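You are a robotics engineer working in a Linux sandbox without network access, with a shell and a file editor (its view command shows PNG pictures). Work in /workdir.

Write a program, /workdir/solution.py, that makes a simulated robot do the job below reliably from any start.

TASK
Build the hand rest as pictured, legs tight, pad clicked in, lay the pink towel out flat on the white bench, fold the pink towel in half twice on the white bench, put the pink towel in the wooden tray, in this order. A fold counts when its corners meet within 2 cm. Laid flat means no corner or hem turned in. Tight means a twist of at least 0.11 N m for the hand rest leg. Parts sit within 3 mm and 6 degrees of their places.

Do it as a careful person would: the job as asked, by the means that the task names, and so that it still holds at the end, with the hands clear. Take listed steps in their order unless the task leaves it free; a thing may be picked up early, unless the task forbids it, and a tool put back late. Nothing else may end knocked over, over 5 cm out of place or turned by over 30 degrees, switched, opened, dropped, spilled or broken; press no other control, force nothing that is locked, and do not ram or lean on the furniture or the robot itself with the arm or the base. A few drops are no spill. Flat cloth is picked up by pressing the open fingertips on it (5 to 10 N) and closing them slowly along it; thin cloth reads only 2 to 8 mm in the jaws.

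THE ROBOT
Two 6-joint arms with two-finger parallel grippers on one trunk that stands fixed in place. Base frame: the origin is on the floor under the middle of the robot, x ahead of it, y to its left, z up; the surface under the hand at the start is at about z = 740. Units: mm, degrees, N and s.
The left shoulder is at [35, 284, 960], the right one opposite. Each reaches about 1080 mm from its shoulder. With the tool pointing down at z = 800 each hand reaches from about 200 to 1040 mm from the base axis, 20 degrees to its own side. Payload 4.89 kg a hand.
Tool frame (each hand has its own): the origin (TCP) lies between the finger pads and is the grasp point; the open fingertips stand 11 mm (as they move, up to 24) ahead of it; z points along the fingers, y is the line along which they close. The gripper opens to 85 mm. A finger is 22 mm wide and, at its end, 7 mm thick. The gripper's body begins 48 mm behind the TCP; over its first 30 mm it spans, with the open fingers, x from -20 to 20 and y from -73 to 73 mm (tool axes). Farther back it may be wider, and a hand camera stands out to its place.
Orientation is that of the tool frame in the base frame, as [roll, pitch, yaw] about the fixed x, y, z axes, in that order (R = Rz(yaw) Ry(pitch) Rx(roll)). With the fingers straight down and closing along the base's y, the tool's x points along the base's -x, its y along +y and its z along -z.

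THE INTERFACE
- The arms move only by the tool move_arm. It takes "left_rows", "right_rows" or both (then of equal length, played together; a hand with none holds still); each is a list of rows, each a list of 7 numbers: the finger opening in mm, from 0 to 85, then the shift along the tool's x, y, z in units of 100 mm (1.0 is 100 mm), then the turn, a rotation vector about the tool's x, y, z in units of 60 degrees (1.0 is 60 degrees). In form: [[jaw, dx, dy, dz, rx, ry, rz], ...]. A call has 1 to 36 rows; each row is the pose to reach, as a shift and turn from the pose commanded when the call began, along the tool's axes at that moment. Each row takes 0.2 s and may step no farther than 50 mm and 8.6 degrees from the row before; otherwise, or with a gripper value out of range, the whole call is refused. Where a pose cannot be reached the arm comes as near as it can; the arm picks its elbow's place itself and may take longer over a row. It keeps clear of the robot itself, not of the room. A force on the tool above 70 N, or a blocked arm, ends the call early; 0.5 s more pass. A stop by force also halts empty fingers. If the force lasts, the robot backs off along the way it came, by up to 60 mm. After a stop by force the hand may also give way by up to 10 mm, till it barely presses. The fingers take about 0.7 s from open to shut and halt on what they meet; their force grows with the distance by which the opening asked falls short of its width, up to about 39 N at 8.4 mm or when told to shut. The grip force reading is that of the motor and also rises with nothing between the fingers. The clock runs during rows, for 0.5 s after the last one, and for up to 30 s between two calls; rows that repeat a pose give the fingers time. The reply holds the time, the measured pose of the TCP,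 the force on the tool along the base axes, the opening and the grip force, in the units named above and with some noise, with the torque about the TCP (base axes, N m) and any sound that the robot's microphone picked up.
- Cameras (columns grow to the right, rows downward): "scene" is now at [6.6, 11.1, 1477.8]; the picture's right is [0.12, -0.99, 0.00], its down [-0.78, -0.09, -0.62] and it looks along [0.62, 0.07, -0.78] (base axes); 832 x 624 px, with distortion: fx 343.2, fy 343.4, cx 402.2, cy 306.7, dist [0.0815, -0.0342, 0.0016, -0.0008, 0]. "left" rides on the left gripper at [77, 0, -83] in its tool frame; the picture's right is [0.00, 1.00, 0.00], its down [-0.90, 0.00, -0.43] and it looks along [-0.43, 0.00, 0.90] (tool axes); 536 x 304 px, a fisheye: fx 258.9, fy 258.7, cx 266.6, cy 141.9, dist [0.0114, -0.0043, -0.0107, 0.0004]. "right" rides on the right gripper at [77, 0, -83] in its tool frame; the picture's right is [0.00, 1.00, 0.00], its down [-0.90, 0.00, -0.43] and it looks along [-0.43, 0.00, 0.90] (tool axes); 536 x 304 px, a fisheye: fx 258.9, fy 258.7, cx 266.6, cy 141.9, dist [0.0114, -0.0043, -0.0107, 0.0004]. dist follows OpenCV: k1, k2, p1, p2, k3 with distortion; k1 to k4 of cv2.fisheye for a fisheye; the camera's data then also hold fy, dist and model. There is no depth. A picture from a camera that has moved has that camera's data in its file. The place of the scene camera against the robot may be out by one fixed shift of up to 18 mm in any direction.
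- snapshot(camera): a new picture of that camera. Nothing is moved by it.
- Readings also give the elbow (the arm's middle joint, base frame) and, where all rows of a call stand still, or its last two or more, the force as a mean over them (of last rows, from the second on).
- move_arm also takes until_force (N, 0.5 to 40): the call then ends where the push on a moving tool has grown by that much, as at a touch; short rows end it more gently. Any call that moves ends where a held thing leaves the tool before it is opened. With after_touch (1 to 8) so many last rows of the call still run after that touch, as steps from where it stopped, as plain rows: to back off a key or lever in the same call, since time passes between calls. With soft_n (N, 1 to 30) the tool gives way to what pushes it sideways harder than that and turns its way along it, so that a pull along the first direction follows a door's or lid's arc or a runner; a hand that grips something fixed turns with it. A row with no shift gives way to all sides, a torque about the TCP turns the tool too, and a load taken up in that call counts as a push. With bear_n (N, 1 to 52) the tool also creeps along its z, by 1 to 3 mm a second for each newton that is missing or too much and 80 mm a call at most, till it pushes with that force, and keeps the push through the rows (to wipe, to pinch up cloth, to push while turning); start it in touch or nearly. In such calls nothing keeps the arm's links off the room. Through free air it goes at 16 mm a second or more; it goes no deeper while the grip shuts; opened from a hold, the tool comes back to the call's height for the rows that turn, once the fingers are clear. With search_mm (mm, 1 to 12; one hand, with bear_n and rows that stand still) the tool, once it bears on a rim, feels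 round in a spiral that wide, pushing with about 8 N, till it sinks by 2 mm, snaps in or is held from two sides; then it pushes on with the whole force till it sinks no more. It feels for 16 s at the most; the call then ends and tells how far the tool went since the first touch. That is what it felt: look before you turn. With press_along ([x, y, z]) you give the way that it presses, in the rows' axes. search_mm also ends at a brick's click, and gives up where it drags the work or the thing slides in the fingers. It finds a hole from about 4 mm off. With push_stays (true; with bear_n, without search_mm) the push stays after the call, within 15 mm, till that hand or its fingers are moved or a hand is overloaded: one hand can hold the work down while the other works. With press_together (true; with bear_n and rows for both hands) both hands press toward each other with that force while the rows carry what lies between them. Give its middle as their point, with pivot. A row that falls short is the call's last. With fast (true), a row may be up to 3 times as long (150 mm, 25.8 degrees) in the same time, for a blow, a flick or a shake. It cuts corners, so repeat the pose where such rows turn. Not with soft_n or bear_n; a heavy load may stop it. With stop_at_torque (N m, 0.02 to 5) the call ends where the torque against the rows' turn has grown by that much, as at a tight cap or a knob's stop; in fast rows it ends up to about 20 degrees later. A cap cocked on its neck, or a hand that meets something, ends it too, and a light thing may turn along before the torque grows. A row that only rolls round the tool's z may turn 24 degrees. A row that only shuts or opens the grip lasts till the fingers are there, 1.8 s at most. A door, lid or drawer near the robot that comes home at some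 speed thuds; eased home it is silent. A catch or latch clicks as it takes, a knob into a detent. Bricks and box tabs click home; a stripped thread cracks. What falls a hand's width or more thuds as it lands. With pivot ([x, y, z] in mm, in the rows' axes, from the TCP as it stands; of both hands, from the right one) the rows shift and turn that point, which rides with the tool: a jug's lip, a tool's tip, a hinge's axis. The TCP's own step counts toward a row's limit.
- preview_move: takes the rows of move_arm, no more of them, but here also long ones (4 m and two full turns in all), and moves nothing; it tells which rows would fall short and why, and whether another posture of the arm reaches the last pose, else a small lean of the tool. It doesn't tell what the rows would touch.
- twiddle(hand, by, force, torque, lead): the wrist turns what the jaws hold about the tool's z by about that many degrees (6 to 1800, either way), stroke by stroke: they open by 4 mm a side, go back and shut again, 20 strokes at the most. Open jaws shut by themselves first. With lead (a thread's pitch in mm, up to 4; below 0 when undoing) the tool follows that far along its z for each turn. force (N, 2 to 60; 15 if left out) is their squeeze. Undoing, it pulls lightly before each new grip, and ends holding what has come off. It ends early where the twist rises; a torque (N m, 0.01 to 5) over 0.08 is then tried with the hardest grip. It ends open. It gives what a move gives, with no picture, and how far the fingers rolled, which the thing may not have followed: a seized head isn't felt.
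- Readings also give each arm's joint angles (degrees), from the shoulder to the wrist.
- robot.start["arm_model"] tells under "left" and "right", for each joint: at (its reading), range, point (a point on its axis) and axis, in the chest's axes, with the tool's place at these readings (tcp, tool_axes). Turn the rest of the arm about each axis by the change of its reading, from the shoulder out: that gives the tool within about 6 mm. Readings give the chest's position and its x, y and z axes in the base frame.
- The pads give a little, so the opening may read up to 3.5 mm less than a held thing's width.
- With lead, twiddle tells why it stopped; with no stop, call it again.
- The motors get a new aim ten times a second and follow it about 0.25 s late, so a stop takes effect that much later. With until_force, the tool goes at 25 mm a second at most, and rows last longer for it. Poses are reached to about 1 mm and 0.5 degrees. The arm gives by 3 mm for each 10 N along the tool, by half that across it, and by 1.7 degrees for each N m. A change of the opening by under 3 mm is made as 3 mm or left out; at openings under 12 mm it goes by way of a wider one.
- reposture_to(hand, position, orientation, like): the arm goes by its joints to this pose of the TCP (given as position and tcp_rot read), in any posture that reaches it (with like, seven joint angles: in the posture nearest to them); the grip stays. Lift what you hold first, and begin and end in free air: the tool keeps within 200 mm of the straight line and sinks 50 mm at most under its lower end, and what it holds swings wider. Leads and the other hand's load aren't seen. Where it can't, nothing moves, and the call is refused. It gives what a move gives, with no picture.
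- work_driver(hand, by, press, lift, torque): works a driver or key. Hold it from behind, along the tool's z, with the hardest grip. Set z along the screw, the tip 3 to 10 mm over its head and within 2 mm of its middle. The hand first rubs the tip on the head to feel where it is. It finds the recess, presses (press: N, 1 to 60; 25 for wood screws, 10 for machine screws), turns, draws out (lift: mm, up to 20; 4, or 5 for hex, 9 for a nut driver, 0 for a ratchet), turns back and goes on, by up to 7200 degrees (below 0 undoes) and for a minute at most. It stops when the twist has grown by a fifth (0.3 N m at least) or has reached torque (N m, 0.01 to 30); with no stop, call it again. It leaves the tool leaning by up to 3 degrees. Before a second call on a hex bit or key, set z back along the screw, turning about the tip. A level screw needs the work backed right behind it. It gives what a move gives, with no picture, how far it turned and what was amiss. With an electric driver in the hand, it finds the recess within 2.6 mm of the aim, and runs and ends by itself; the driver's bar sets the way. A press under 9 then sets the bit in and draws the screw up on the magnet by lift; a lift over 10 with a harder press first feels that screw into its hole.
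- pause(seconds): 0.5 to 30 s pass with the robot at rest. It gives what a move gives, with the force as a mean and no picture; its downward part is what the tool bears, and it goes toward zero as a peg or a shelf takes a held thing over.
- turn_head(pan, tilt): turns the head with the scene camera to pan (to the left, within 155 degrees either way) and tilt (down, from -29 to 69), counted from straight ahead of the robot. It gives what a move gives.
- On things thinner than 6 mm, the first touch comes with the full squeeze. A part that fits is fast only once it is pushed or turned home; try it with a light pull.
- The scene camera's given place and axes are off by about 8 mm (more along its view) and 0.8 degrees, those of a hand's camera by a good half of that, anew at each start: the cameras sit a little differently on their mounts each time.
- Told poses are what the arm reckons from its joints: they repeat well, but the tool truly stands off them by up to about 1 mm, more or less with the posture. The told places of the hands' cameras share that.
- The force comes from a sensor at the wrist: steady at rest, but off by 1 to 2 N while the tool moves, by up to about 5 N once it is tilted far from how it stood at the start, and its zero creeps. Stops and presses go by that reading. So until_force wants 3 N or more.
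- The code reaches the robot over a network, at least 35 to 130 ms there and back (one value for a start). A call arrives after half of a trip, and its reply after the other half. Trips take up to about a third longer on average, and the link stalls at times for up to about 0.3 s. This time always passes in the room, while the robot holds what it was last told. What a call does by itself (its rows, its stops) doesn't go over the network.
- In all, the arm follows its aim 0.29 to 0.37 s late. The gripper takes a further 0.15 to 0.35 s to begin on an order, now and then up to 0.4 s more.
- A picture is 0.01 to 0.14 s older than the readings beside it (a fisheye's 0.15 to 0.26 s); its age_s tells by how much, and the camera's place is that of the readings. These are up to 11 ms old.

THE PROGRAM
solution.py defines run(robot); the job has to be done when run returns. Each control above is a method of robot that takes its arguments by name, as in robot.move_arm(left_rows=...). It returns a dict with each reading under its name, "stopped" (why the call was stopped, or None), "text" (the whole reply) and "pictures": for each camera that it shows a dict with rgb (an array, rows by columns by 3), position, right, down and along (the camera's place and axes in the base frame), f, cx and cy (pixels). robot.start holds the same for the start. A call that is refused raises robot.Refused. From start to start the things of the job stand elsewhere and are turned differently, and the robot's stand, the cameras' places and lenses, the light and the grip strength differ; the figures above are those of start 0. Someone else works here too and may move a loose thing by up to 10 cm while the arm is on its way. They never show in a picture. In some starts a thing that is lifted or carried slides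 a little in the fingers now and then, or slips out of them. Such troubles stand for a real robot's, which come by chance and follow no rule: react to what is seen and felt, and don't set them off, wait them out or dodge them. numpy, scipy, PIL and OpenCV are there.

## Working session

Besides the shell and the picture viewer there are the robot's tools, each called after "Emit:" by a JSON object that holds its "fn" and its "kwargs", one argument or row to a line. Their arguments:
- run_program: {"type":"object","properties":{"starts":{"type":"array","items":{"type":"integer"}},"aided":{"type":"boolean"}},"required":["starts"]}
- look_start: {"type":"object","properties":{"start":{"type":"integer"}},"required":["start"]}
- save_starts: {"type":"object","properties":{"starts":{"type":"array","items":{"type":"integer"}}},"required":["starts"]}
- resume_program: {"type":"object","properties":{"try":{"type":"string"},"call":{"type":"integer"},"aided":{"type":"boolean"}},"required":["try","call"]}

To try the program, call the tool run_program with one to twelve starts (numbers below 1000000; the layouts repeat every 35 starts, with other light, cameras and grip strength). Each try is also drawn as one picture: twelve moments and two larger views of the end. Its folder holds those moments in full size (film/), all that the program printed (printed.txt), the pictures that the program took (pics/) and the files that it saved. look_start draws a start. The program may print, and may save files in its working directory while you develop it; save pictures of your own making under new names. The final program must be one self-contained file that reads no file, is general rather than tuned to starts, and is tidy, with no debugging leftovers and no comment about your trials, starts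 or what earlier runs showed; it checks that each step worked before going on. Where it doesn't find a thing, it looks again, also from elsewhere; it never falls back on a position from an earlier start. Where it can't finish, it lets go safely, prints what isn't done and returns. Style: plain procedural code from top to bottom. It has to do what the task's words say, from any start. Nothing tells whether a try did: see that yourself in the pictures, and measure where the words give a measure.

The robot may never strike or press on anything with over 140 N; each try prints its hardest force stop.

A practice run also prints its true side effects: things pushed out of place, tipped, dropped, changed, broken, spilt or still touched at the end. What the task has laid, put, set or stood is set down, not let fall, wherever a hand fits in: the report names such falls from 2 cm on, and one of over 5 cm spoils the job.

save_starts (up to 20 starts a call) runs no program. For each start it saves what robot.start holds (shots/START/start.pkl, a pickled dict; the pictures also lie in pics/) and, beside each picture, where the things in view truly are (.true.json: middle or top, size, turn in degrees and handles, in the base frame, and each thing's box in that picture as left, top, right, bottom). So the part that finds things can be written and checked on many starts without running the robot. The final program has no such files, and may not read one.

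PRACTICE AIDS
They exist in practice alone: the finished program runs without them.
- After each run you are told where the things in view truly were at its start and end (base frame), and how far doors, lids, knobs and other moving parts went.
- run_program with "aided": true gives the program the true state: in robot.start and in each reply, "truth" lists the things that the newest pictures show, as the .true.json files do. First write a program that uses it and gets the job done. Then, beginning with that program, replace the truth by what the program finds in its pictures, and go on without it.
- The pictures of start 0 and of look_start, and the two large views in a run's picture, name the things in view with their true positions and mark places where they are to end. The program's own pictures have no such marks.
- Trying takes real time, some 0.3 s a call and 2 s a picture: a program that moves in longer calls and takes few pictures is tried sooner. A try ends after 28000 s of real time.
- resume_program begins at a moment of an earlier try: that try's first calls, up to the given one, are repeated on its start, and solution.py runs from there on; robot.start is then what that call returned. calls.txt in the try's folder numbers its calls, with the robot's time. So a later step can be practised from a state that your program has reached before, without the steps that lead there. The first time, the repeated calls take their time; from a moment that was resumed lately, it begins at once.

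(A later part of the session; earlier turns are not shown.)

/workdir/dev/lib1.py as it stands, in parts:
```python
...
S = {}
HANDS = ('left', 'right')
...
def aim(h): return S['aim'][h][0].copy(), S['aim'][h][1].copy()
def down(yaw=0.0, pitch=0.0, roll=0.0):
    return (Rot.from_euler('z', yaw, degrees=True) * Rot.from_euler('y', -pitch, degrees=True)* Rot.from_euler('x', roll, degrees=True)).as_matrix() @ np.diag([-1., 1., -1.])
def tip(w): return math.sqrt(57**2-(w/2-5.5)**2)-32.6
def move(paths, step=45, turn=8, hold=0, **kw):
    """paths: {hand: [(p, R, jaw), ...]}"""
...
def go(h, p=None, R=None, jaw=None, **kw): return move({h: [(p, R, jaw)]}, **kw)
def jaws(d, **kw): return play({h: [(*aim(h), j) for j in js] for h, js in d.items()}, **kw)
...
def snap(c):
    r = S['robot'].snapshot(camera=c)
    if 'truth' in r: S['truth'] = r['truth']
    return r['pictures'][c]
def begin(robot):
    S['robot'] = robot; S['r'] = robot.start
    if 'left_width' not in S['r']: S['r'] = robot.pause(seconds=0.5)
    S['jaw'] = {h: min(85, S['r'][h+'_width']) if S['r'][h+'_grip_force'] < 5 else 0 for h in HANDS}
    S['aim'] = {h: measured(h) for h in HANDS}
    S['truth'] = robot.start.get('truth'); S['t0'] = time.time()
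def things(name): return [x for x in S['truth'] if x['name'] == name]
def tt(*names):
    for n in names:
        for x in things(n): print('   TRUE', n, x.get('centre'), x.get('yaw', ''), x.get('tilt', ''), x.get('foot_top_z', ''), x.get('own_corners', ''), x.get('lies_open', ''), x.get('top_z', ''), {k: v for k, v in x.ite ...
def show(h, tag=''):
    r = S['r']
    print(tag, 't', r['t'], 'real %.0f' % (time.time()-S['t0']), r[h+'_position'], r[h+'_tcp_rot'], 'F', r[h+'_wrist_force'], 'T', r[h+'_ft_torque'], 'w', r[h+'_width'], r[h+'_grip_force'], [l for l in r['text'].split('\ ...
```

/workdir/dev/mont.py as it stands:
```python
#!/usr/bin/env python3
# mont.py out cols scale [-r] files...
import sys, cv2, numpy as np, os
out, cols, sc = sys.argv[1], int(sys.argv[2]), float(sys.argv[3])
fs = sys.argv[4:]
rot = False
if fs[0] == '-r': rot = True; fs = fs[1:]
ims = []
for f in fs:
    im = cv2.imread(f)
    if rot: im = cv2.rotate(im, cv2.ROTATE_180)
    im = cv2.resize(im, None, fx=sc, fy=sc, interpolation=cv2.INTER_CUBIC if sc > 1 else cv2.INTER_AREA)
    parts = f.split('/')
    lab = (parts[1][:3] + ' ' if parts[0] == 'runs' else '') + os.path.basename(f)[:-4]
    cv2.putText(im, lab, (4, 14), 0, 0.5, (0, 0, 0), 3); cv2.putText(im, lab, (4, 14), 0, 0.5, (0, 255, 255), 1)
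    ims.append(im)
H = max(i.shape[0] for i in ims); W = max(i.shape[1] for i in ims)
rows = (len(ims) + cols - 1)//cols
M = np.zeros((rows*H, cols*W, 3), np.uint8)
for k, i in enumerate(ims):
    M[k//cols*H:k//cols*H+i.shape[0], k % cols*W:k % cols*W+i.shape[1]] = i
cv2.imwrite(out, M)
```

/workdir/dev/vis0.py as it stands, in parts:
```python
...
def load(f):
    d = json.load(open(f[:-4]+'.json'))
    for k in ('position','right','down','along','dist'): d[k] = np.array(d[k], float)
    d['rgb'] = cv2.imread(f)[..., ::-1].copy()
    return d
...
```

Emit:
{"fn": "run_program", "kwargs": {
  "starts": [1,2,3],
  "aided": true
}}

```text
start 1: the program ran to its end; ended at 269 s after 44 calls; force stops 0; side effects: none; picture: runs/005_start1/film.png
truly, at the start (base frame, mm): hand rest deck middle [595.0, -297.0, 754.0], turned 0.0 degrees; hand rest leg middle [415.0, -249.0, 780.0], turned 111.0 degrees; hand rest leg middle [404.0, -344.0, 780.0], turned -112.0 degrees; wrist pad middle [595.0, -385.0, 762.0], turned 0.0 degrees; pink towel middle [541.0, 83.0, 764.0], its own corners [[464.0, 153.0, 743.0], [574.0, 81.0, 742.0], [455.0, -15.0, 756.0], [564.0, 208.0, 743.0]], 23% lying open; white bench top [745.0, 40.0, 740.0], turned 90.0 degrees; wooden tray top [527.0, 393.0, 746.0], turned -110.0 degrees; purple work board middle [550.0, -295.0, 747.0], turned -90.0 degrees; hand rest base middle [595.0, -203.0, 756.0], turned 0.0 degrees; wooden tray middle [527.0, 393.0, 754.0], turned -110.0 degrees
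truly, at the end (base frame, mm): hand rest deck middle [593.0, -202.0, 825.0], turned 1.0 degrees; hand rest leg middle [659.0, -201.0, 792.0], turned 112.0 degrees; hand rest leg middle [529.0, -203.0, 792.0], turned -111.0 degrees; wrist pad middle [593.0, -202.0, 843.0], turned 1.0 degrees; pink towel middle [541.0, 83.0, 764.0], its own corners [[464.0, 153.0, 743.0], [574.0, 81.0, 742.0], [455.0, -15.0, 756.0], [564.0, 208.0, 743.0]], 23% lying open; white bench top [745.0, 40.0, 740.0], turned 90.0 degrees; wooden tray top [527.0, 393.0, 746.0], turned -110.0 degrees; hand rest base middle [594.0, -202.0, 756.0], turned 1.0 degrees; purple work board middle [550.0, -295.0, 747.0], turned -90.0 degrees; wooden tray middle [527.0, 393.0, 754.0], turned -110.0 degrees
 36.0 0.1 ['fingers rolled: 1040.0', 'strokes: 7']
twiddle t 202.4 real 357 [529.5, -204.0, 813.4] [179.9, -0.8, -144.6] F [0.0, -0.1, -0.5] T [0.03, 0.0, 0.02] w 35.7 0.0 ['fingers rolled: 57.0', 'strokes: 2', 'stopped: the twist at the wrist rose to the torque asked for']
   TRUE hand rest leg [661.0, -202.0, 792.0] 112.0 0 [757.0, 826.0]    {}
   TRUE hand rest leg [531.0, -203.0, 792.0] -111.0 0 [757.0, 826.0]    {}
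   TRUE hand rest base [596.0, -203.0, 756.0] 0.0 0 [746.0, 767.0]    {}
[9.8, 14.3, 0.0, 116.3, 129.9, 90.3, -25.6]
 t 207.9 real 369 [595.5, -297.3, 768.4] [179.9, 0.1, -180.0] F [0.4, -0.7, 0.4] T [0.1, 0.04, 0.01] w 76.6 0.1 []
grip t 209.9 real 372 [594.9, -297.3, 768.3] [179.9, 0.1, -180.0] F [0.8, -0.6, 0.4] T [0.09, -0.01, -0.01] w 58.1 26.5 []
   TRUE hand rest deck [595.0, -203.0, 841.0] 0.0 0 [833.0, 849.0]    {}
search t 230.7 real 443 [593.1, -201.6, 838.8] [-179.8, 0.9, -179.1] F [3.7, -5.5, 8.7] T [0.12, -0.13, -0.11] w 58.1 27.1 ['the right tool went since the first touch: [-2.0, 1.3, -0.7]']
   TRUE hand rest deck [594.0, -202.0, 825.0] 1.0 0 [817.0, 833.0]    {}
press t 233.2 real 459 [593.1, -201.4, 828.8] [-179.8, 0.9, -178.9] F [0.5, -4.8, 20.0] T [0.11, 0.02, 0.0] w 57.7 27.0 []
   TRUE hand rest deck [594.0, -201.0, 825.0] 1.0 0 [817.0, 833.0]    {}
OFF right [-1.48  0.9  -9.46]
   TRUE hand rest deck [594.0, -201.0, 825.0] 1.0 0 [817.0, 833.0]    {}
   TRUE hand rest base [594.0, -201.0, 756.0] 1.0 0 [746.0, 767.0]    {}
 t 239.6 real 480 [595.5, -385.1, 778.8] [179.8, -0.2, -179.9] F [0.5, -0.6, 1.1] T [0.09, 0.07, 0.01] w 72.1 0.0 []
grip t 241.7 real 484 [595.4, -385.2, 779.2] [179.8, -0.1, -179.9] F [0.0, -0.7, 0.6] T [0.12, -0.03, 0.0] w 50.0 26.8 []
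   TRUE wrist pad [595.0, -202.0, 855.0] 0.0 0 [838.0, 871.0]    {}
search t 262.5 real 545 [593.0, -202.6, 861.6] [-179.9, 0.3, -179.1] F [6.7, 1.3, 6.8] T [0.36, 0.16, -0.06] w 50.0 26.8 ['the right tool went since the first touch: [-2.3, -0.4, -0.3]']
   TRUE wrist pad [593.0, -203.0, 844.0] 1.0 0 [828.0, 861.0]    {}
press t 265.0 real 556 [593.2, -202.4, 859.1] [-179.8, 1.1, -179.1] F [3.8, 1.6, 27.2] T [0.16, -0.11, -0.02] w 50.0 26.3 ['heard: snap']
   TRUE wrist pad [593.0, -203.0, 843.0] 1.0 0 [827.0, 859.0]    {}
OFF right [ -2.2   -1.32 -12.42]
   TRUE hand rest deck [593.0, -202.0, 825.0] 1.0 0 [817.0, 833.0]    {}
   TRUE hand rest base [594.0, -202.0, 756.0] 1.0 0 [746.0, 767.0]    {}
   TRUE wrist pad [593.0, -202.0, 843.0] 1.0 0 [827.0, 859.0]    {}

start 2: the program ran to its end; ended at 29 s after 18 calls; force stops 0; side effects: none; picture: runs/005_start2/film.png
truly, at the start (base frame, mm): hand rest deck middle [595.0, -147.0, 754.0], turned 0.0 degrees; hand rest leg middle [399.0, -132.0, 780.0], turned 21.0 degrees; hand rest leg middle [460.0, -68.0, 780.0], turned 46.0 degrees; wrist pad middle [571.0, -247.0, 762.0], turned 2.0 degrees; pink towel middle [596.0, 203.0, 766.0], its own corners [[525.0, 305.0, 743.0], [652.0, 218.0, 743.0], [514.0, 98.0, 743.0], [648.0, 308.0, 744.0]], 23% lying open; white bench top [745.0, 190.0, 740.0], turned 90.0 degrees; wooden tray top [538.0, 502.0, 746.0], turned -119.0 degrees; purple work board middle [550.0, -145.0, 747.0], turned -90.0 degrees; hand rest base middle [595.0, -53.0, 756.0], turned 0.0 degrees; wooden tray middle [538.0, 502.0, 754.0], turned -119.0 degrees
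truly, at the end (base frame, mm): hand rest deck middle [595.0, -147.0, 754.0], turned 0.0 degrees; hand rest leg middle [399.0, -132.0, 780.0], turned 21.0 degrees; hand rest leg middle [460.0, -68.0, 780.0], turned 46.0 degrees; wrist pad middle [571.0, -247.0, 762.0], turned 2.0 degrees; pink towel middle [794.0, 162.0, 764.0], its own corners [[711.0, 92.0, 743.0], [798.0, 235.0, 745.0], [824.0, 202.0, 742.0], [780.0, 87.0, 743.0]], 23% lying open; white bench top [745.0, 190.0, 740.0], turned 90.0 degrees; wooden tray top [538.0, 502.0, 746.0], turned -119.0 degrees; hand rest base middle [595.0, -53.0, 756.0], turned 0.0 degrees; purple work board middle [550.0, -145.0, 747.0], turned -90.0 degrees
bear t 6.4 real 28 [536.9, 288.9, 767.0] [180.0, 0.3, 125.0] F [-0.1, 0.2, 2.6] T [0.04, -0.07, 0.02] w 40.3 0.2 []
pinch t 14.4 real 69 [537.1, 288.6, 767.3] [179.8, -0.1, 125.0] F [-0.8, 0.6, 7.4] T [0.03, -0.09, -0.01] w 8.4 12.9 []
lift t 19.2 real 103 [595.6, 204.9, 1247.4] [-179.8, -0.3, 179.7] F [-0.2, 0.1, -0.6] T [0.01, -0.02, -0.08] w 4.2 21.9 []
   TRUE pink towel [626.0, 197.0, 1012.0]    [[573.0, 204.0, 1235.0], [635.0, 246.0, 883.0], [654.0, 206.0, 790.0], [564.0, 144.0, 1020.0]] 0.1 1241.0 {}
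 t 23.1 real 134 [596.3, -46.8, 1000.2] [-179.9, 65.2, -90.2] F [0.0, -1.5, -0.9] T [0.2, 0.04, 0.13] w 85.1 0.1 []
   TRUE pink towel [619.0, 205.0, 1012.0]    [[573.0, 204.0, 1235.0], [624.0, 261.0, 885.0], [632.0, 228.0, 789.0], [558.0, 172.0, 1017.0]] 0.09 1241.0 {}
OFF left [288.9 -30.3 418.2]
 t 25.4 real 148 [784.9, 172.7, 1208.2] [-179.8, 0.0, 179.9] F [0.0, 0.3, -0.3] T [-0.02, 0.01, -0.06] w 4.2 21.6 ['left hand out of reach, approached as far as the arm can: row 6 (row 6: joint 3 at its end (1 is at the shoulder); short by 37.0 mm and 0.0 degrees)']
   TRUE pink towel [808.0, 172.0, 973.0]    [[763.0, 172.0, 1196.0], [810.0, 224.0, 845.0], [825.0, 195.0, 750.0], [746.0, 142.0, 978.0]] 0.1 1202.0 {}
OFF left [ 87.4 -29.7 112. ]
   TRUE pink towel [794.0, 162.0, 764.0]    [[711.0, 92.0, 743.0], [798.0, 235.0, 745.0], [824.0, 202.0, 742.0], [780.0, 87.0, 743.0]] 0.23 814.0 {}

start 3: the program ran to its end; ended at 28 s after 18 calls; force stops 0; side effects: none; picture: runs/005_start3/film.png
truly, at the start (base frame, mm): hand rest deck middle [545.0, -247.0, 754.0], turned 0.0 degrees; hand rest leg middle [347.0, -138.0, 780.0], turned -117.0 degrees; hand rest leg middle [338.0, -262.0, 780.0], turned 152.0 degrees; wrist pad middle [447.0, -351.0, 762.0], turned 0.0 degrees; pink towel middle [468.0, 66.0, 767.0], its own corners [[388.0, 154.0, 743.0], [528.0, 73.0, 743.0], [381.0, -12.0, 743.0], [447.0, 192.0, 750.0]], 23% lying open; white bench top [695.0, 90.0, 740.0], turned 90.0 degrees; wooden tray top [489.0, 362.0, 746.0], turned -105.0 degrees; wooden tray middle [489.0, 362.0, 754.0], turned -105.0 degrees; hand rest base middle [545.0, -153.0, 756.0], turned 0.0 degrees; purple work board middle [500.0, -245.0, 747.0], turned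 -90.0 degrees; leaflet middle [856.0, 429.0, 873.0], turned -96.0 degrees
truly, at the end (base frame, mm): hand rest deck middle [545.0, -247.0, 754.0], turned 0.0 degrees; hand rest leg middle [347.0, -138.0, 780.0], turned -117.0 degrees; hand rest leg middle [338.0, -262.0, 780.0], turned 152.0 degrees; wrist pad middle [447.0, -351.0, 762.0], turned 0.0 degrees; pink towel middle [633.0, 65.0, 751.0], its own corners [[834.0, -13.0, 746.0], [478.0, 23.0, 776.0], [420.0, 84.0, 743.0], [691.0, 147.0, 743.0]], 44% lying open; white bench top [695.0, 90.0, 740.0], turned 90.0 degrees; wooden tray top [489.0, 362.0, 746.0], turned -105.0 degrees; hand rest base middle [545.0, -153.0, 756.0], turned 0.0 degrees; purple work board middle [500.0, -245.0, 747.0], turned -90.0 degrees
bear t 6.0 real 26 [401.0, 138.7, 766.7] [-179.9, -0.1, 132.2] F [0.0, 0.3, 1.0] T [-0.05, -0.06, 0.02] w 40.3 0.1 []
pinch t 9.8 real 49 [401.7, 138.8, 767.4] [179.8, 0.4, 132.2] F [0.5, 1.4, 6.8] T [0.14, -0.04, -0.01] w 6.1 26.0 []
lift t 14.5 real 79 [471.2, 65.5, 1246.5] [-179.9, -0.6, -179.8] F [-0.1, -0.2, -0.9] T [0.04, 0.01, -0.09] w 5.7 25.6 []
   TRUE pink towel [511.0, 67.0, 1025.0]    [[456.0, 65.0, 1230.0], [453.0, 95.0, 894.0], [556.0, 79.0, 802.0], [481.0, 120.0, 1035.0]] 0.09 1240.0 {}
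 t 18.4 real 115 [468.3, -184.0, 1000.6] [179.9, 65.2, -90.3] F [0.5, 3.9, 1.9] T [-0.4, 0.02, 0.07] w 85.3 0.0 []
   TRUE pink towel [505.0, 69.0, 1025.0]    [[456.0, 65.0, 1230.0], [456.0, 105.0, 895.0], [534.0, 81.0, 800.0], [482.0, 130.0, 1037.0]] 0.09 1240.0 {}
 t 23.7 real 151 [767.8, 16.4, 784.4] [-180.0, -0.4, -179.9] F [0.2, 0.2, 0.4] T [-0.02, 0.08, -0.06] w 5.7 26.2 []
   TRUE pink towel [632.0, 64.0, 751.0]    [[753.0, 16.0, 768.0], [478.0, 25.0, 777.0], [420.0, 84.0, 743.0], [694.0, 146.0, 743.0]] 0.42 777.0 {}
   TRUE pink towel [633.0, 65.0, 751.0]    [[834.0, -13.0, 746.0], [478.0, 23.0, 776.0], [420.0, 84.0, 743.0], [691.0, 147.0, 743.0]] 0.44 776.0 {}
```

```bash
cd /workdir; for R in $(ls -d runs/* | tail -3); do echo $R; ls -l --time-style=full-iso $R/printed.txt $R/solution.py $R/film.png; cat $R/printed.txt | cut -c1-500; done
```

```text
runs/005_start1
-rw-r--r-- 1 agent agent 1365866 1970-01-01 00:00:00.000000000 +0000 runs/005_start1/film.png
-rw-r--r-- 1 agent agent    4558 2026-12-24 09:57:52.923635953 +0000 runs/005_start1/printed.txt
-rw-r--r-- 1 agent agent    7754 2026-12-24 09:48:16.502052222 +0000 runs/005_start1/solution.py
grip t 4.3 real 7 [415.1, -248.9, 800.1] [179.9, 0.0, 180.0] F [0.0, -0.4, -0.2] T [0.11, -0.01, 0.0] w 24.1 26.9 []
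search t 9.8 real 23 [661.7, -202.9, 815.1] [179.9, -0.3, 180.0] F [0.0, -0.2, 0.5] T [0.02, 0.06, 0.02] w 23.4 27.4 ['the right tool went since the first touch: [0.1, -0.1, -5.2]', 'stopped in row 3 (right hand): it sank and bears again, or is held from two sides; the commanded pose is now the measured one']
   TRUE hand rest leg [661.0, -203.0, 795.0] 106.0 0 [761.0, 830.0]    {}
   TRUE hand rest leg [404.0, -344.0, 780.0] -112.0 0 [746.0, 815.0]    {}
   TRUE hand rest base [596.0, -203.0, 756.0] 0.0 0 [746.0, 767.0]    {}
twiddle t 73.8 real 151 [661.5, -201.9, 813.1] [179.9, -0.6, 39.7] F [0.3, -0.7, -0.2] T [0.11, 0.05, 0.0] w 35.7 0.1 ['fingers rolled: 1040.0', 'strokes: 7']
twiddle t 95.5 real 190 [661.6, -202.2, 813.3] [-180.0, 0.1, -171.5] F [0.7, -0.2, 0.2] T [0.04, 0.09, -0.01] w 35.7 0.1 ['fingers rolled: 18.0', 'strokes: 2', 'stopped: the twist at the wrist rose to the torque asked for']
   TRUE hand rest leg [661.0, -202.0, 792.0] 111.0 0 [757.0, 826.0]    {}
   TRUE hand rest leg [404.0, -344.0, 780.0] -112.0 0 [746.0, 815.0]    {}
   TRUE hand rest base [596.0, -203.0, 756.0] 0.0 0 [746.0, 767.0]    {}
[7.8, 28.2, 0.0, 95.9, 124.1, 90.0, -0.7]
grip t 103.3 real 210 [404.1, -344.3, 800.1] [180.0, 0.1, 180.0] F [0.2, 0.0, 0.4] T [0.0, 0.04, 0.0] w 24.1 27.3 []
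search t 112.7 real 232 [530.6, -203.2, 815.2] [-180.0, 0.4, -180.0] F [0.9, 0.0, 1.4] T [0.04, 0.03, 0.0] w 24.1 26.5 ['the right tool went since the first touch: [0.4, -3.6, -6.0]', 'stopped in row 3 (right hand): it sank and bears again, or is held from two sides; the commanded pose is now the measured one']
   TRUE hand rest leg [661.0, -202.0, 792.0] 112.0 0 [757.0, 826.0]    {}
   TRUE hand rest leg [531.0, -203.0, 795.0] -112.0 0 [761.0, 830.0]    {}
   TRUE hand rest base [596.0, -203.0, 756.0] 0.0 0 [746.0, 767.0]    {}
twiddle t 177.4 real 324 [530.5, -203.4, 813.0] [-179.9, 0.6, 39.8] F [-0.1, -0.8, -0.2] T [0.11, 0.0, 0.0] w 36.0 0.1 ['fingers rolled: 1040.0', 'strokes: 7']
twiddle t 202.4 real 357 [529.5, -204.0, 813.4] [179.9, -0.8, -144.6] F [0.0, -0.1, -0.5] T [0.03, 0.0, 0.02] w 35.7 0.0 ['fingers rolled: 57.0', 'strokes: 2', 'stopped: the twist at the wrist rose to the torque asked for']
   TRUE hand rest leg [661.0, -202.0, 792.0] 112.0 0 [757.0, 826.0]    {}
   TRUE hand rest leg [531.0, -203.0, 792.0] -111.0 0 [757.0, 826.0]    {}
   TRUE hand rest base [596.0, -203.0, 756.0] 0.0 0 [746.0, 767.0]    {}
[9.8, 14.3, 0.0, 116.3, 129.9, 90.3, -25.6]
 t 207.9 real 369 [595.5, -297.3, 768.4] [179.9, 0.1, -180.0] F [0.4, -0.7, 0.4] T [0.1, 0.04, 0.01] w 76.6 0.1 []
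grip t 209.9 real 372 [594.9, -297.3, 768.3] [179.9, 0.1, -180.0] F [0.8, -0.6, 0.4] T [0.09, -0.01, -0.01] w 58.1 26.5 []
   TRUE hand rest deck [595.0, -203.0, 841.0] 0.0 0 [833.0, 849.0]    {}
search t 230.7 real 443 [593.1, -201.6, 838.8] [-179.8, 0.9, -179.1] F [3.7, -5.5, 8.7] T [0.12, -0.13, -0.11] w 58.1 27.1 ['the right tool went since the first touch: [-2.0, 1.3, -0.7]']
   TRUE hand rest deck [594.0, -202.0, 825.0] 1.0 0 [817.0, 833.0]    {}
press t 233.2 real 459 [593.1, -201.4, 828.8] [-179.8, 0.9, -178.9] F [0.5, -4.8, 20.0] T [0.11, 0.02, 0.0] w 57.7 27.0 []
   TRUE hand rest deck [594.0, -201.0, 825.0] 1.0 0 [817.0, 833.0]    {}
OFF right [-1.48  0.9  -9.46]
   TRUE hand rest deck [594.0, -201.0, 825.0] 1.0 0 [817.0, 833.0]    {}
   TRUE hand rest base [594.0, -201.0, 756.0] 1.0 0 [746.0, 767.0]    {}
 t 239.6 real 480 [595.5, -385.1, 778.8] [179.8, -0.2, -179.9] F [0.5, -0.6, 1.1] T [0.09, 0.07, 0.01] w 72.1 0.0 []
grip t 241.7 real 484 [595.4, -385.2, 779.2] [179.8, -0.1, -179.9] F [0.0, -0.7, 0.6] T [0.12, -0.03, 0.0] w 50.0 26.8 []
   TRUE wrist pad [595.0, -202.0, 855.0] 0.0 0 [838.0, 871.0]    {}
search t 262.5 real 545 [593.0, -202.6, 861.6] [-179.9, 0.3, -179.1] F [6.7, 1.3, 6.8] T [0.36, 0.16, -0.06] w 50.0 26.8 ['the right tool went since the first touch: [-2.3, -0.4, -0.3]']
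   TRUE wrist pad [593.0, -203.0, 844.0] 1.0 0 [828.0, 861.0]    {}
press t 265.0 real 556 [593.2, -202.4, 859.1] [-179.8, 1.1, -179.1] F [3.8, 1.6, 27.2] T [0.16, -0.11, -0.02] w 50.0 26.3 ['heard: snap']
   TRUE wrist pad [593.0, -203.0, 843.0] 1.0 0 [827.0, 859.0]    {}
OFF right [ -2.2   -1.32 -12.42]
   TRUE hand rest deck [593.0, -202.0, 825.0] 1.0 0 [817.0, 833.0]    {}
   TRUE hand rest base [594.0, -202.0, 756.0] 1.0 0 [746.0, 767.0]    {}
   TRUE wrist pad [593.0, -202.0, 843.0] 1.0 0 [827.0, 859.0]    {}
runs/005_start2
-rw-r--r-- 1 agent agent 1130404 1970-01-01 00:00:00.000000000 +0000 runs/005_start2/film.png
-rw-r--r-- 1 agent agent    1410 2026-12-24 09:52:21.971621994 +0000 runs/005_start2/printed.txt
-rw-r--r-- 1 agent agent    7754 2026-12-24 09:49:19.797929104 +0000 runs/005_start2/solution.py
bear t 6.4 real 28 [536.9, 288.9, 767.0] [180.0, 0.3, 125.0] F [-0.1, 0.2, 2.6] T [0.04, -0.07, 0.02] w 40.3 0.2 []
pinch t 14.4 real 69 [537.1, 288.6, 767.3] [179.8, -0.1, 125.0] F [-0.8, 0.6, 7.4] T [0.03, -0.09, -0.01] w 8.4 12.9 []
lift t 19.2 real 103 [595.6, 204.9, 1247.4] [-179.8, -0.3, 179.7] F [-0.2, 0.1, -0.6] T [0.01, -0.02, -0.08] w 4.2 21.9 []
   TRUE pink towel [626.0, 197.0, 1012.0]    [[573.0, 204.0, 1235.0], [635.0, 246.0, 883.0], [654.0, 206.0, 790.0], [564.0, 144.0, 1020.0]] 0.1 1241.0 {}
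 t 23.1 real 134 [596.3, -46.8, 1000.2] [-179.9, 65.2, -90.2] F [0.0, -1.5, -0.9] T [0.2, 0.04, 0.13] w 85.1 0.1 []
   TRUE pink towel [619.0, 205.0, 1012.0]    [[573.0, 204.0, 1235.0], [624.0, 261.0, 885.0], [632.0, 228.0, 789.0], [558.0, 172.0, 1017.0]] 0.09 1241.0 {}
OFF left [288.9 -30.3 418.2]
 t 25.4 real 148 [784.9, 172.7, 1208.2] [-179.8, 0.0, 179.9] F [0.0, 0.3, -0.3] T [-0.02, 0.01, -0.06] w 4.2 21.6 ['left hand out of reach, approached as far as the arm can: row 6 (row 6: joint 3 at its end (1 is at the shoulder); short by 37.0 mm and 0.0 degrees)']
   TRUE pink towel [808.0, 172.0, 973.0]    [[763.0, 172.0, 1196.0], [810.0, 224.0, 845.0], [825.0, 195.0, 750.0], [746.0, 142.0, 978.0]] 0.1 1202.0 {}
OFF left [ 87.4 -29.7 112. ]
   TRUE pink towel [794.0, 162.0, 764.0]    [[711.0, 92.0, 743.0], [798.0, 235.0, 745.0], [824.0, 202.0, 742.0], [780.0, 87.0, 743.0]] 0.23 814.0 {}
runs/005_start3
-rw-r--r-- 1 agent agent 1162937 1970-01-01 00:00:00.000000000 +0000 runs/005_start3/film.png
-rw-r--r-- 1 agent agent    1186 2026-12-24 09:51:58.431621001 +0000 runs/005_start3/printed.txt
-rw-r--r-- 1 agent agent    7754 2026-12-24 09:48:48.860743206 +0000 runs/005_start3/solution.py
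bear t 6.0 real 26 [401.0, 138.7, 766.7] [-179.9, -0.1, 132.2] F [0.0, 0.3, 1.0] T [-0.05, -0.06, 0.02] w 40.3 0.1 []
pinch t 9.8 real 49 [401.7, 138.8, 767.4] [179.8, 0.4, 132.2] F [0.5, 1.4, 6.8] T [0.14, -0.04, -0.01] w 6.1 26.0 []
lift t 14.5 real 79 [471.2, 65.5, 1246.5] [-179.9, -0.6, -179.8] F [-0.1, -0.2, -0.9] T [0.04, 0.01, -0.09] w 5.7 25.6 []
   TRUE pink towel [511.0, 67.0, 1025.0]    [[456.0, 65.0, 1230.0], [453.0, 95.0, 894.0], [556.0, 79.0, 802.0], [481.0, 120.0, 1035.0]] 0.09 1240.0 {}
 t 18.4 real 115 [468.3, -184.0, 1000.6] [179.9, 65.2, -90.3] F [0.5, 3.9, 1.9] T [-0.4, 0.02, 0.07] w 85.3 0.0 []
   TRUE pink towel [505.0, 69.0, 1025.0]    [[456.0, 65.0, 1230.0], [456.0, 105.0, 895.0], [534.0, 81.0, 800.0], [482.0, 130.0, 1037.0]] 0.09 1240.0 {}
 t 23.7 real 151 [767.8, 16.4, 784.4] [-180.0, -0.4, -179.9] F [0.2, 0.2, 0.4] T [-0.02, 0.08, -0.06] w 5.7 26.2 []
   TRUE pink towel [632.0, 64.0, 751.0]    [[753.0, 16.0, 768.0], [478.0, 25.0, 777.0], [420.0, 84.0, 743.0], [694.0, 146.0, 743.0]] 0.42 777.0 {}
   TRUE pink towel [633.0, 65.0, 751.0]    [[834.0, -13.0, 746.0], [478.0, 23.0, 776.0], [420.0, 84.0, 743.0], [691.0, 147.0, 743.0]] 0.44 776.0 {}
```

```bash
cd /workdir; P=runs/005_start3/pics; ls $P/*.png | xargs -n1 basename | tr '\n' ' '; dev/mont.py w/a.png 3 1.2 -r $(ls $P/*_left.png $P/*_right.png | grep -v 000_ | sort); dev/mont.py w/b.png 3 0.8 $(ls $P/*_scene.png | grep -v 000_)
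```

```text
000_left.png 000_right.png 000_scene.png 002_left.png 004_left.png 008_left.png 011_left.png 012_scene.png 014_right.png 017_scene.png 020_left.png 021_scene.png 
```

View /workdir/w/a.png

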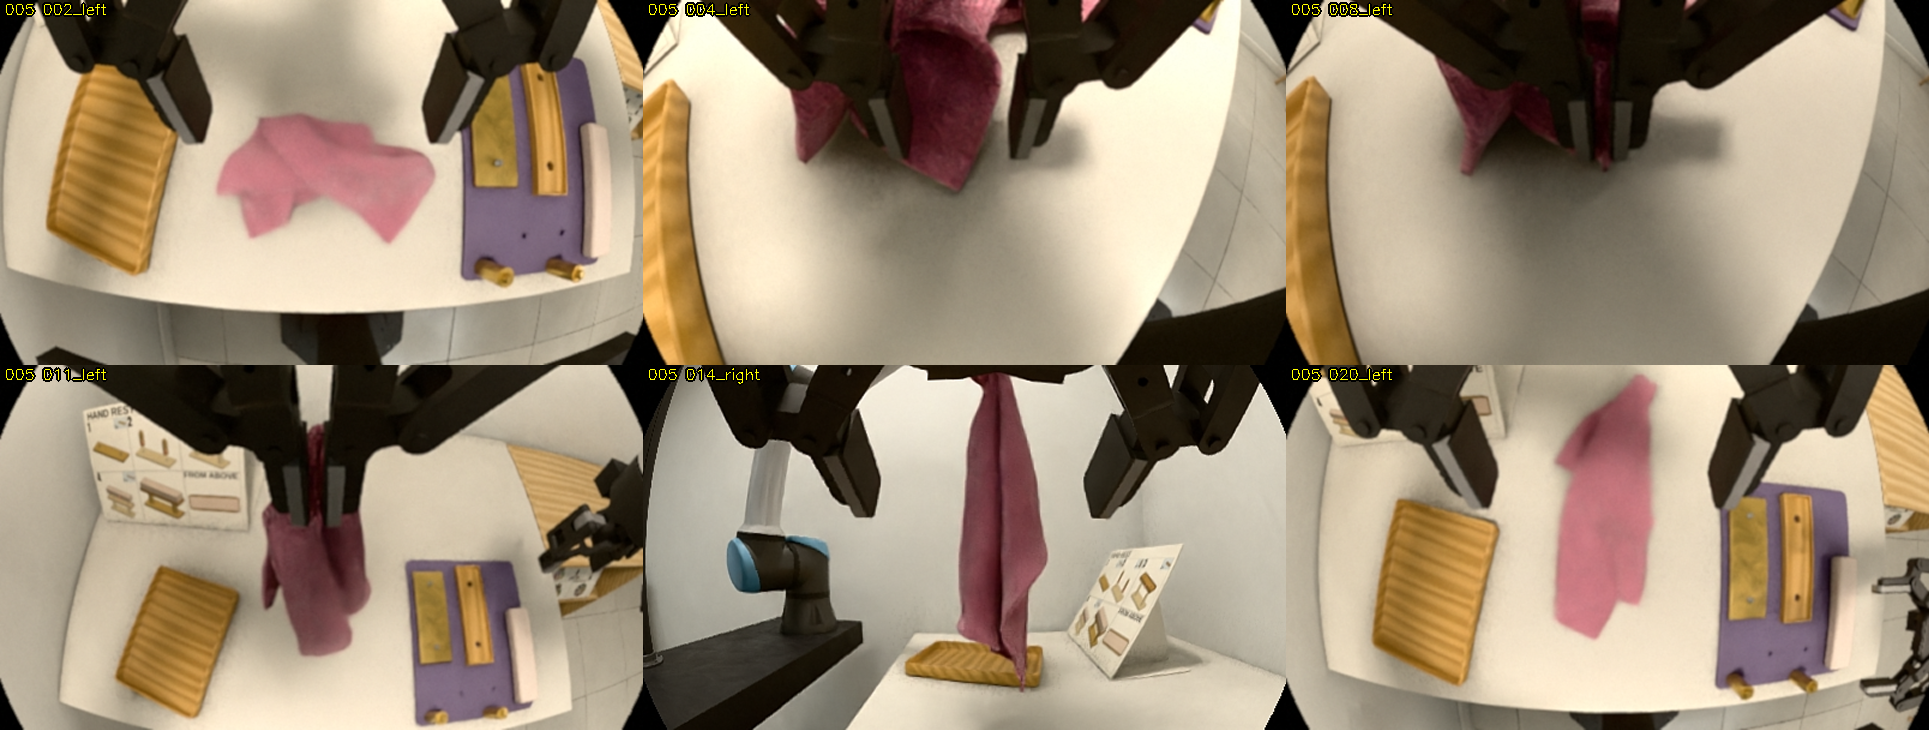

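View /workdir/w/b.png

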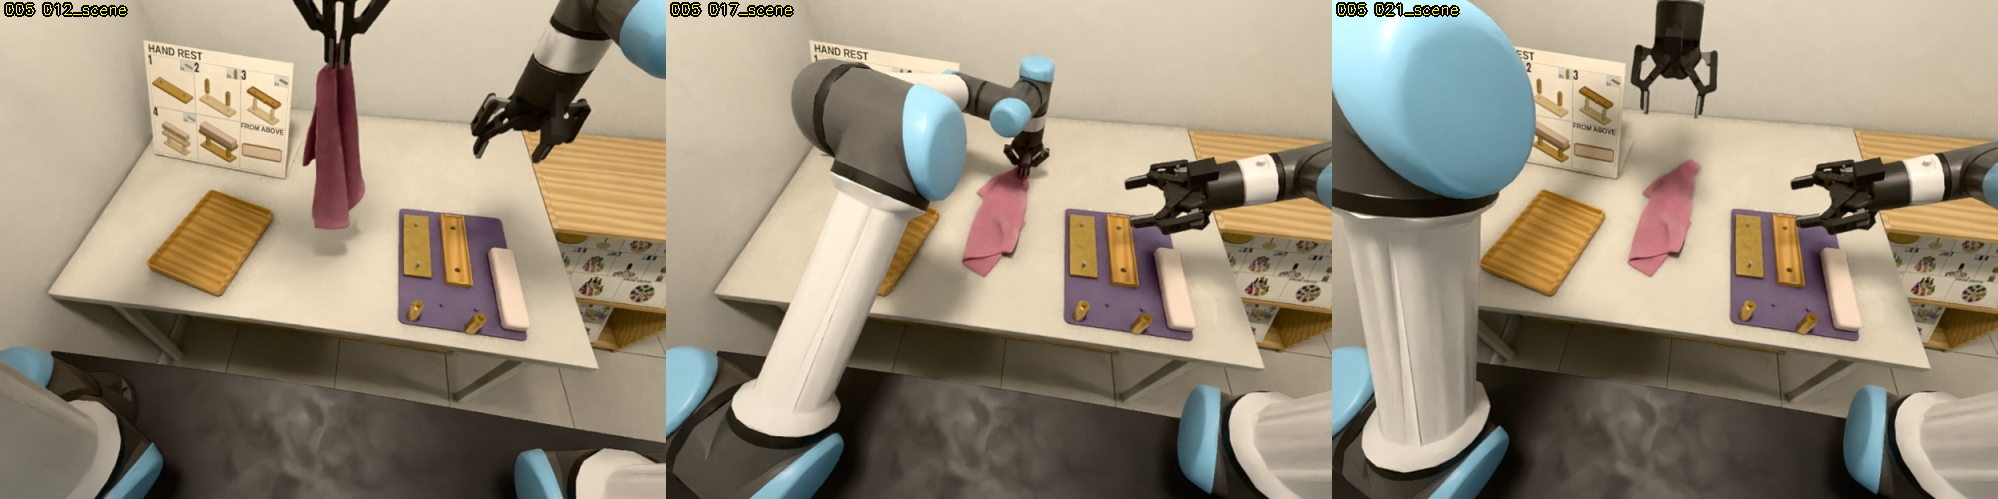

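```bash
cd /workdir/dev; python3 - <<'EOF'
import pickle
d={}
for s in range(35):
    st=pickle.load(open(f'../shots/{s}/start.pkl','rb')); d[s]=[round(x) for x in st['left_position'][:2]]
open('which.py','w').write('STARTS = %r\ndef which(robot):\n    p = np.array(robot.start["left_position"][:2])\n    return min(STARTS, key=lambda s: np.linalg.norm(p-STARTS[s]))\n' % d)
EOF
cat > e4.py <<'EOF'
def unit(v): v = np.asarray(v, float); return v/np.linalg.norm(v)
def ang(v): return math.degrees(math.atan2(v[1], v[0]))
def wrap(a): return (a+180) % 360-180
def corners(cam='scene'):
    snap(cam); tt('pink towel')
    return np.array(things('pink towel')[0]['own_corners'])
def pinch(spots, w=40, force=6):
    """spots: {hand: (xy, R)}"""
    move({h: [([*g, 860], R, w), ([*g, 745+tip(w)+4], None, None, 30)] for h, (g, R) in spots.items()})
    jaws({h: [w]*3 for h in spots}, bear_n=force)
    for h in spots: show(h, 'bear')
    jaws({h: list(np.arange(w-8, 14, -8))+[0] for h in spots}, bear_n=force)
    for h in spots: show(h, 'pinch'); snap(h)
def park(): 
    move({h: [([*aim(h)[0][:2], 900],)] for h in HANDS})
    move({'left': [([S['xe']+270, S['yc']+60, 1020], down(-90, -15), 85)], 'right': [([450, -300, 1000], down(0), 85)]})
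def run(robot):
    begin(robot); k = which(robot)
    b = things('purple work board')[0]['centre']; tr = [t for t in things('wooden tray') if 'centre' in t][0]
    a = math.radians(tr['yaw']); ty = tr['centre'][1]-100*abs(math.sin(a))-135*abs(math.cos(a))
    xe = S['xe'] = b[0]-200; yc = S['yc'] = (b[1]+135+ty)/2
    print('lane', xe, yc, ty-b[1]-135)
    tw = things('pink towel')[0]
    c = np.array(tw['own_corners'][0]); d = unit((np.array(tw['centre'])-c)[:2])
    pinch({'left': (c[:2]+d*22, down(ang(d)))})
    move({'left': [([*c[:2], 900], None, None, 30), ([xe+70, yc, 1250], down(-170, 0), None, 40)]}, hold=3, turn=8.5); show('left', 'hang')
    corners()
    move({'left': [([xe+90, yc, 1200],), ([xe+490, yc, 800], down(-170, -20), None, 30)]}); show('left', 'strip')
    go('right', [xe+150, yc, 950], down(0, -25))
    C = corners('right'); snap('scene')
    d = unit((C[0]-C[2])[:2])
    pinch({'right': (C[2, :2]+d*22, down(ang(d)))})
    move({'left': [([xe+430, yc+110, 1010], None, None, 30)], 'right': [([xe+70, yc+110, 1010], down(0, -20), None, 30)]}, hold=2)
    show('left', 'diag'); show('right', 'diag'); corners()
    go('right', [xe+0, yc+110, 1010], step=5, until_force=4); show('left', 'stretch'); show('right', 'stretch'); corners()
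    pl, pr = aim('left')[0], aim('right')[0]+[8, 0, 0]
    move({'left': [(pl+[0, 0, -30],), (pl+[0, -250, -230], None, None, 25)], 'right': [(pr+[0, 0, -30],), (pr+[0, -250, -230], None, None, 25)]})
    jaws({'left': [50], 'right': [50]})
    park(); C = corners('left'); snap('scene')
    i, j = (0, 3) if k % 2 else (2, 1)
    if C[i, 1] < C[j, 1]: i, j = j, i
    e = unit((C[i]-C[j])[:2]); n = np.array([-e[1], e[0]])
    if n @ (C.mean(0)-C[i])[:2] < 0: n = -n
    yl = ang(e)-180; yr = yl if yl > -125 else yl+180
    pinch({'left': (C[i, :2]-e*16+n*15, down(yl)), 'right': (C[j, :2]+e*16+n*15, down(yr))})
    fr = -90 if yr == yl else 90
    move({'left': [([*aim('left')[0][:2], 900], None, None, 30), ([xe+50, yc+85, 1160], down(-90))], 'right': [([*aim('right')[0][:2], 900], None, None, 30), ([xe+50, yc-85, 1160], down(fr))]}, hold=2)
    show('left', 'edge'); show('right', 'edge'); corners()
    move({'left': [([xe+50, yc+120, 1160],)], 'right': [([xe+50, yc-120, 1160],)]}, step=3, until_force=3); show('left', 'stretch'); show('right', 'stretch'); corners()
    move({h: [([xe+70, aim(h)[0][1], 1120],), ([xe+450, aim(h)[0][1], 775], None, None, 25), ([xe+470, aim(h)[0][1], 770],)] for h in HANDS})
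    show('left', 'laid'); show('right', 'laid'); corners()
    jaws({'left': [45], 'right': [45]})
    park(); C = corners('left'); snap('scene')
EOF
cat lib1.py which.py e4.py > ../solution.py
```

```text
(no output)
```

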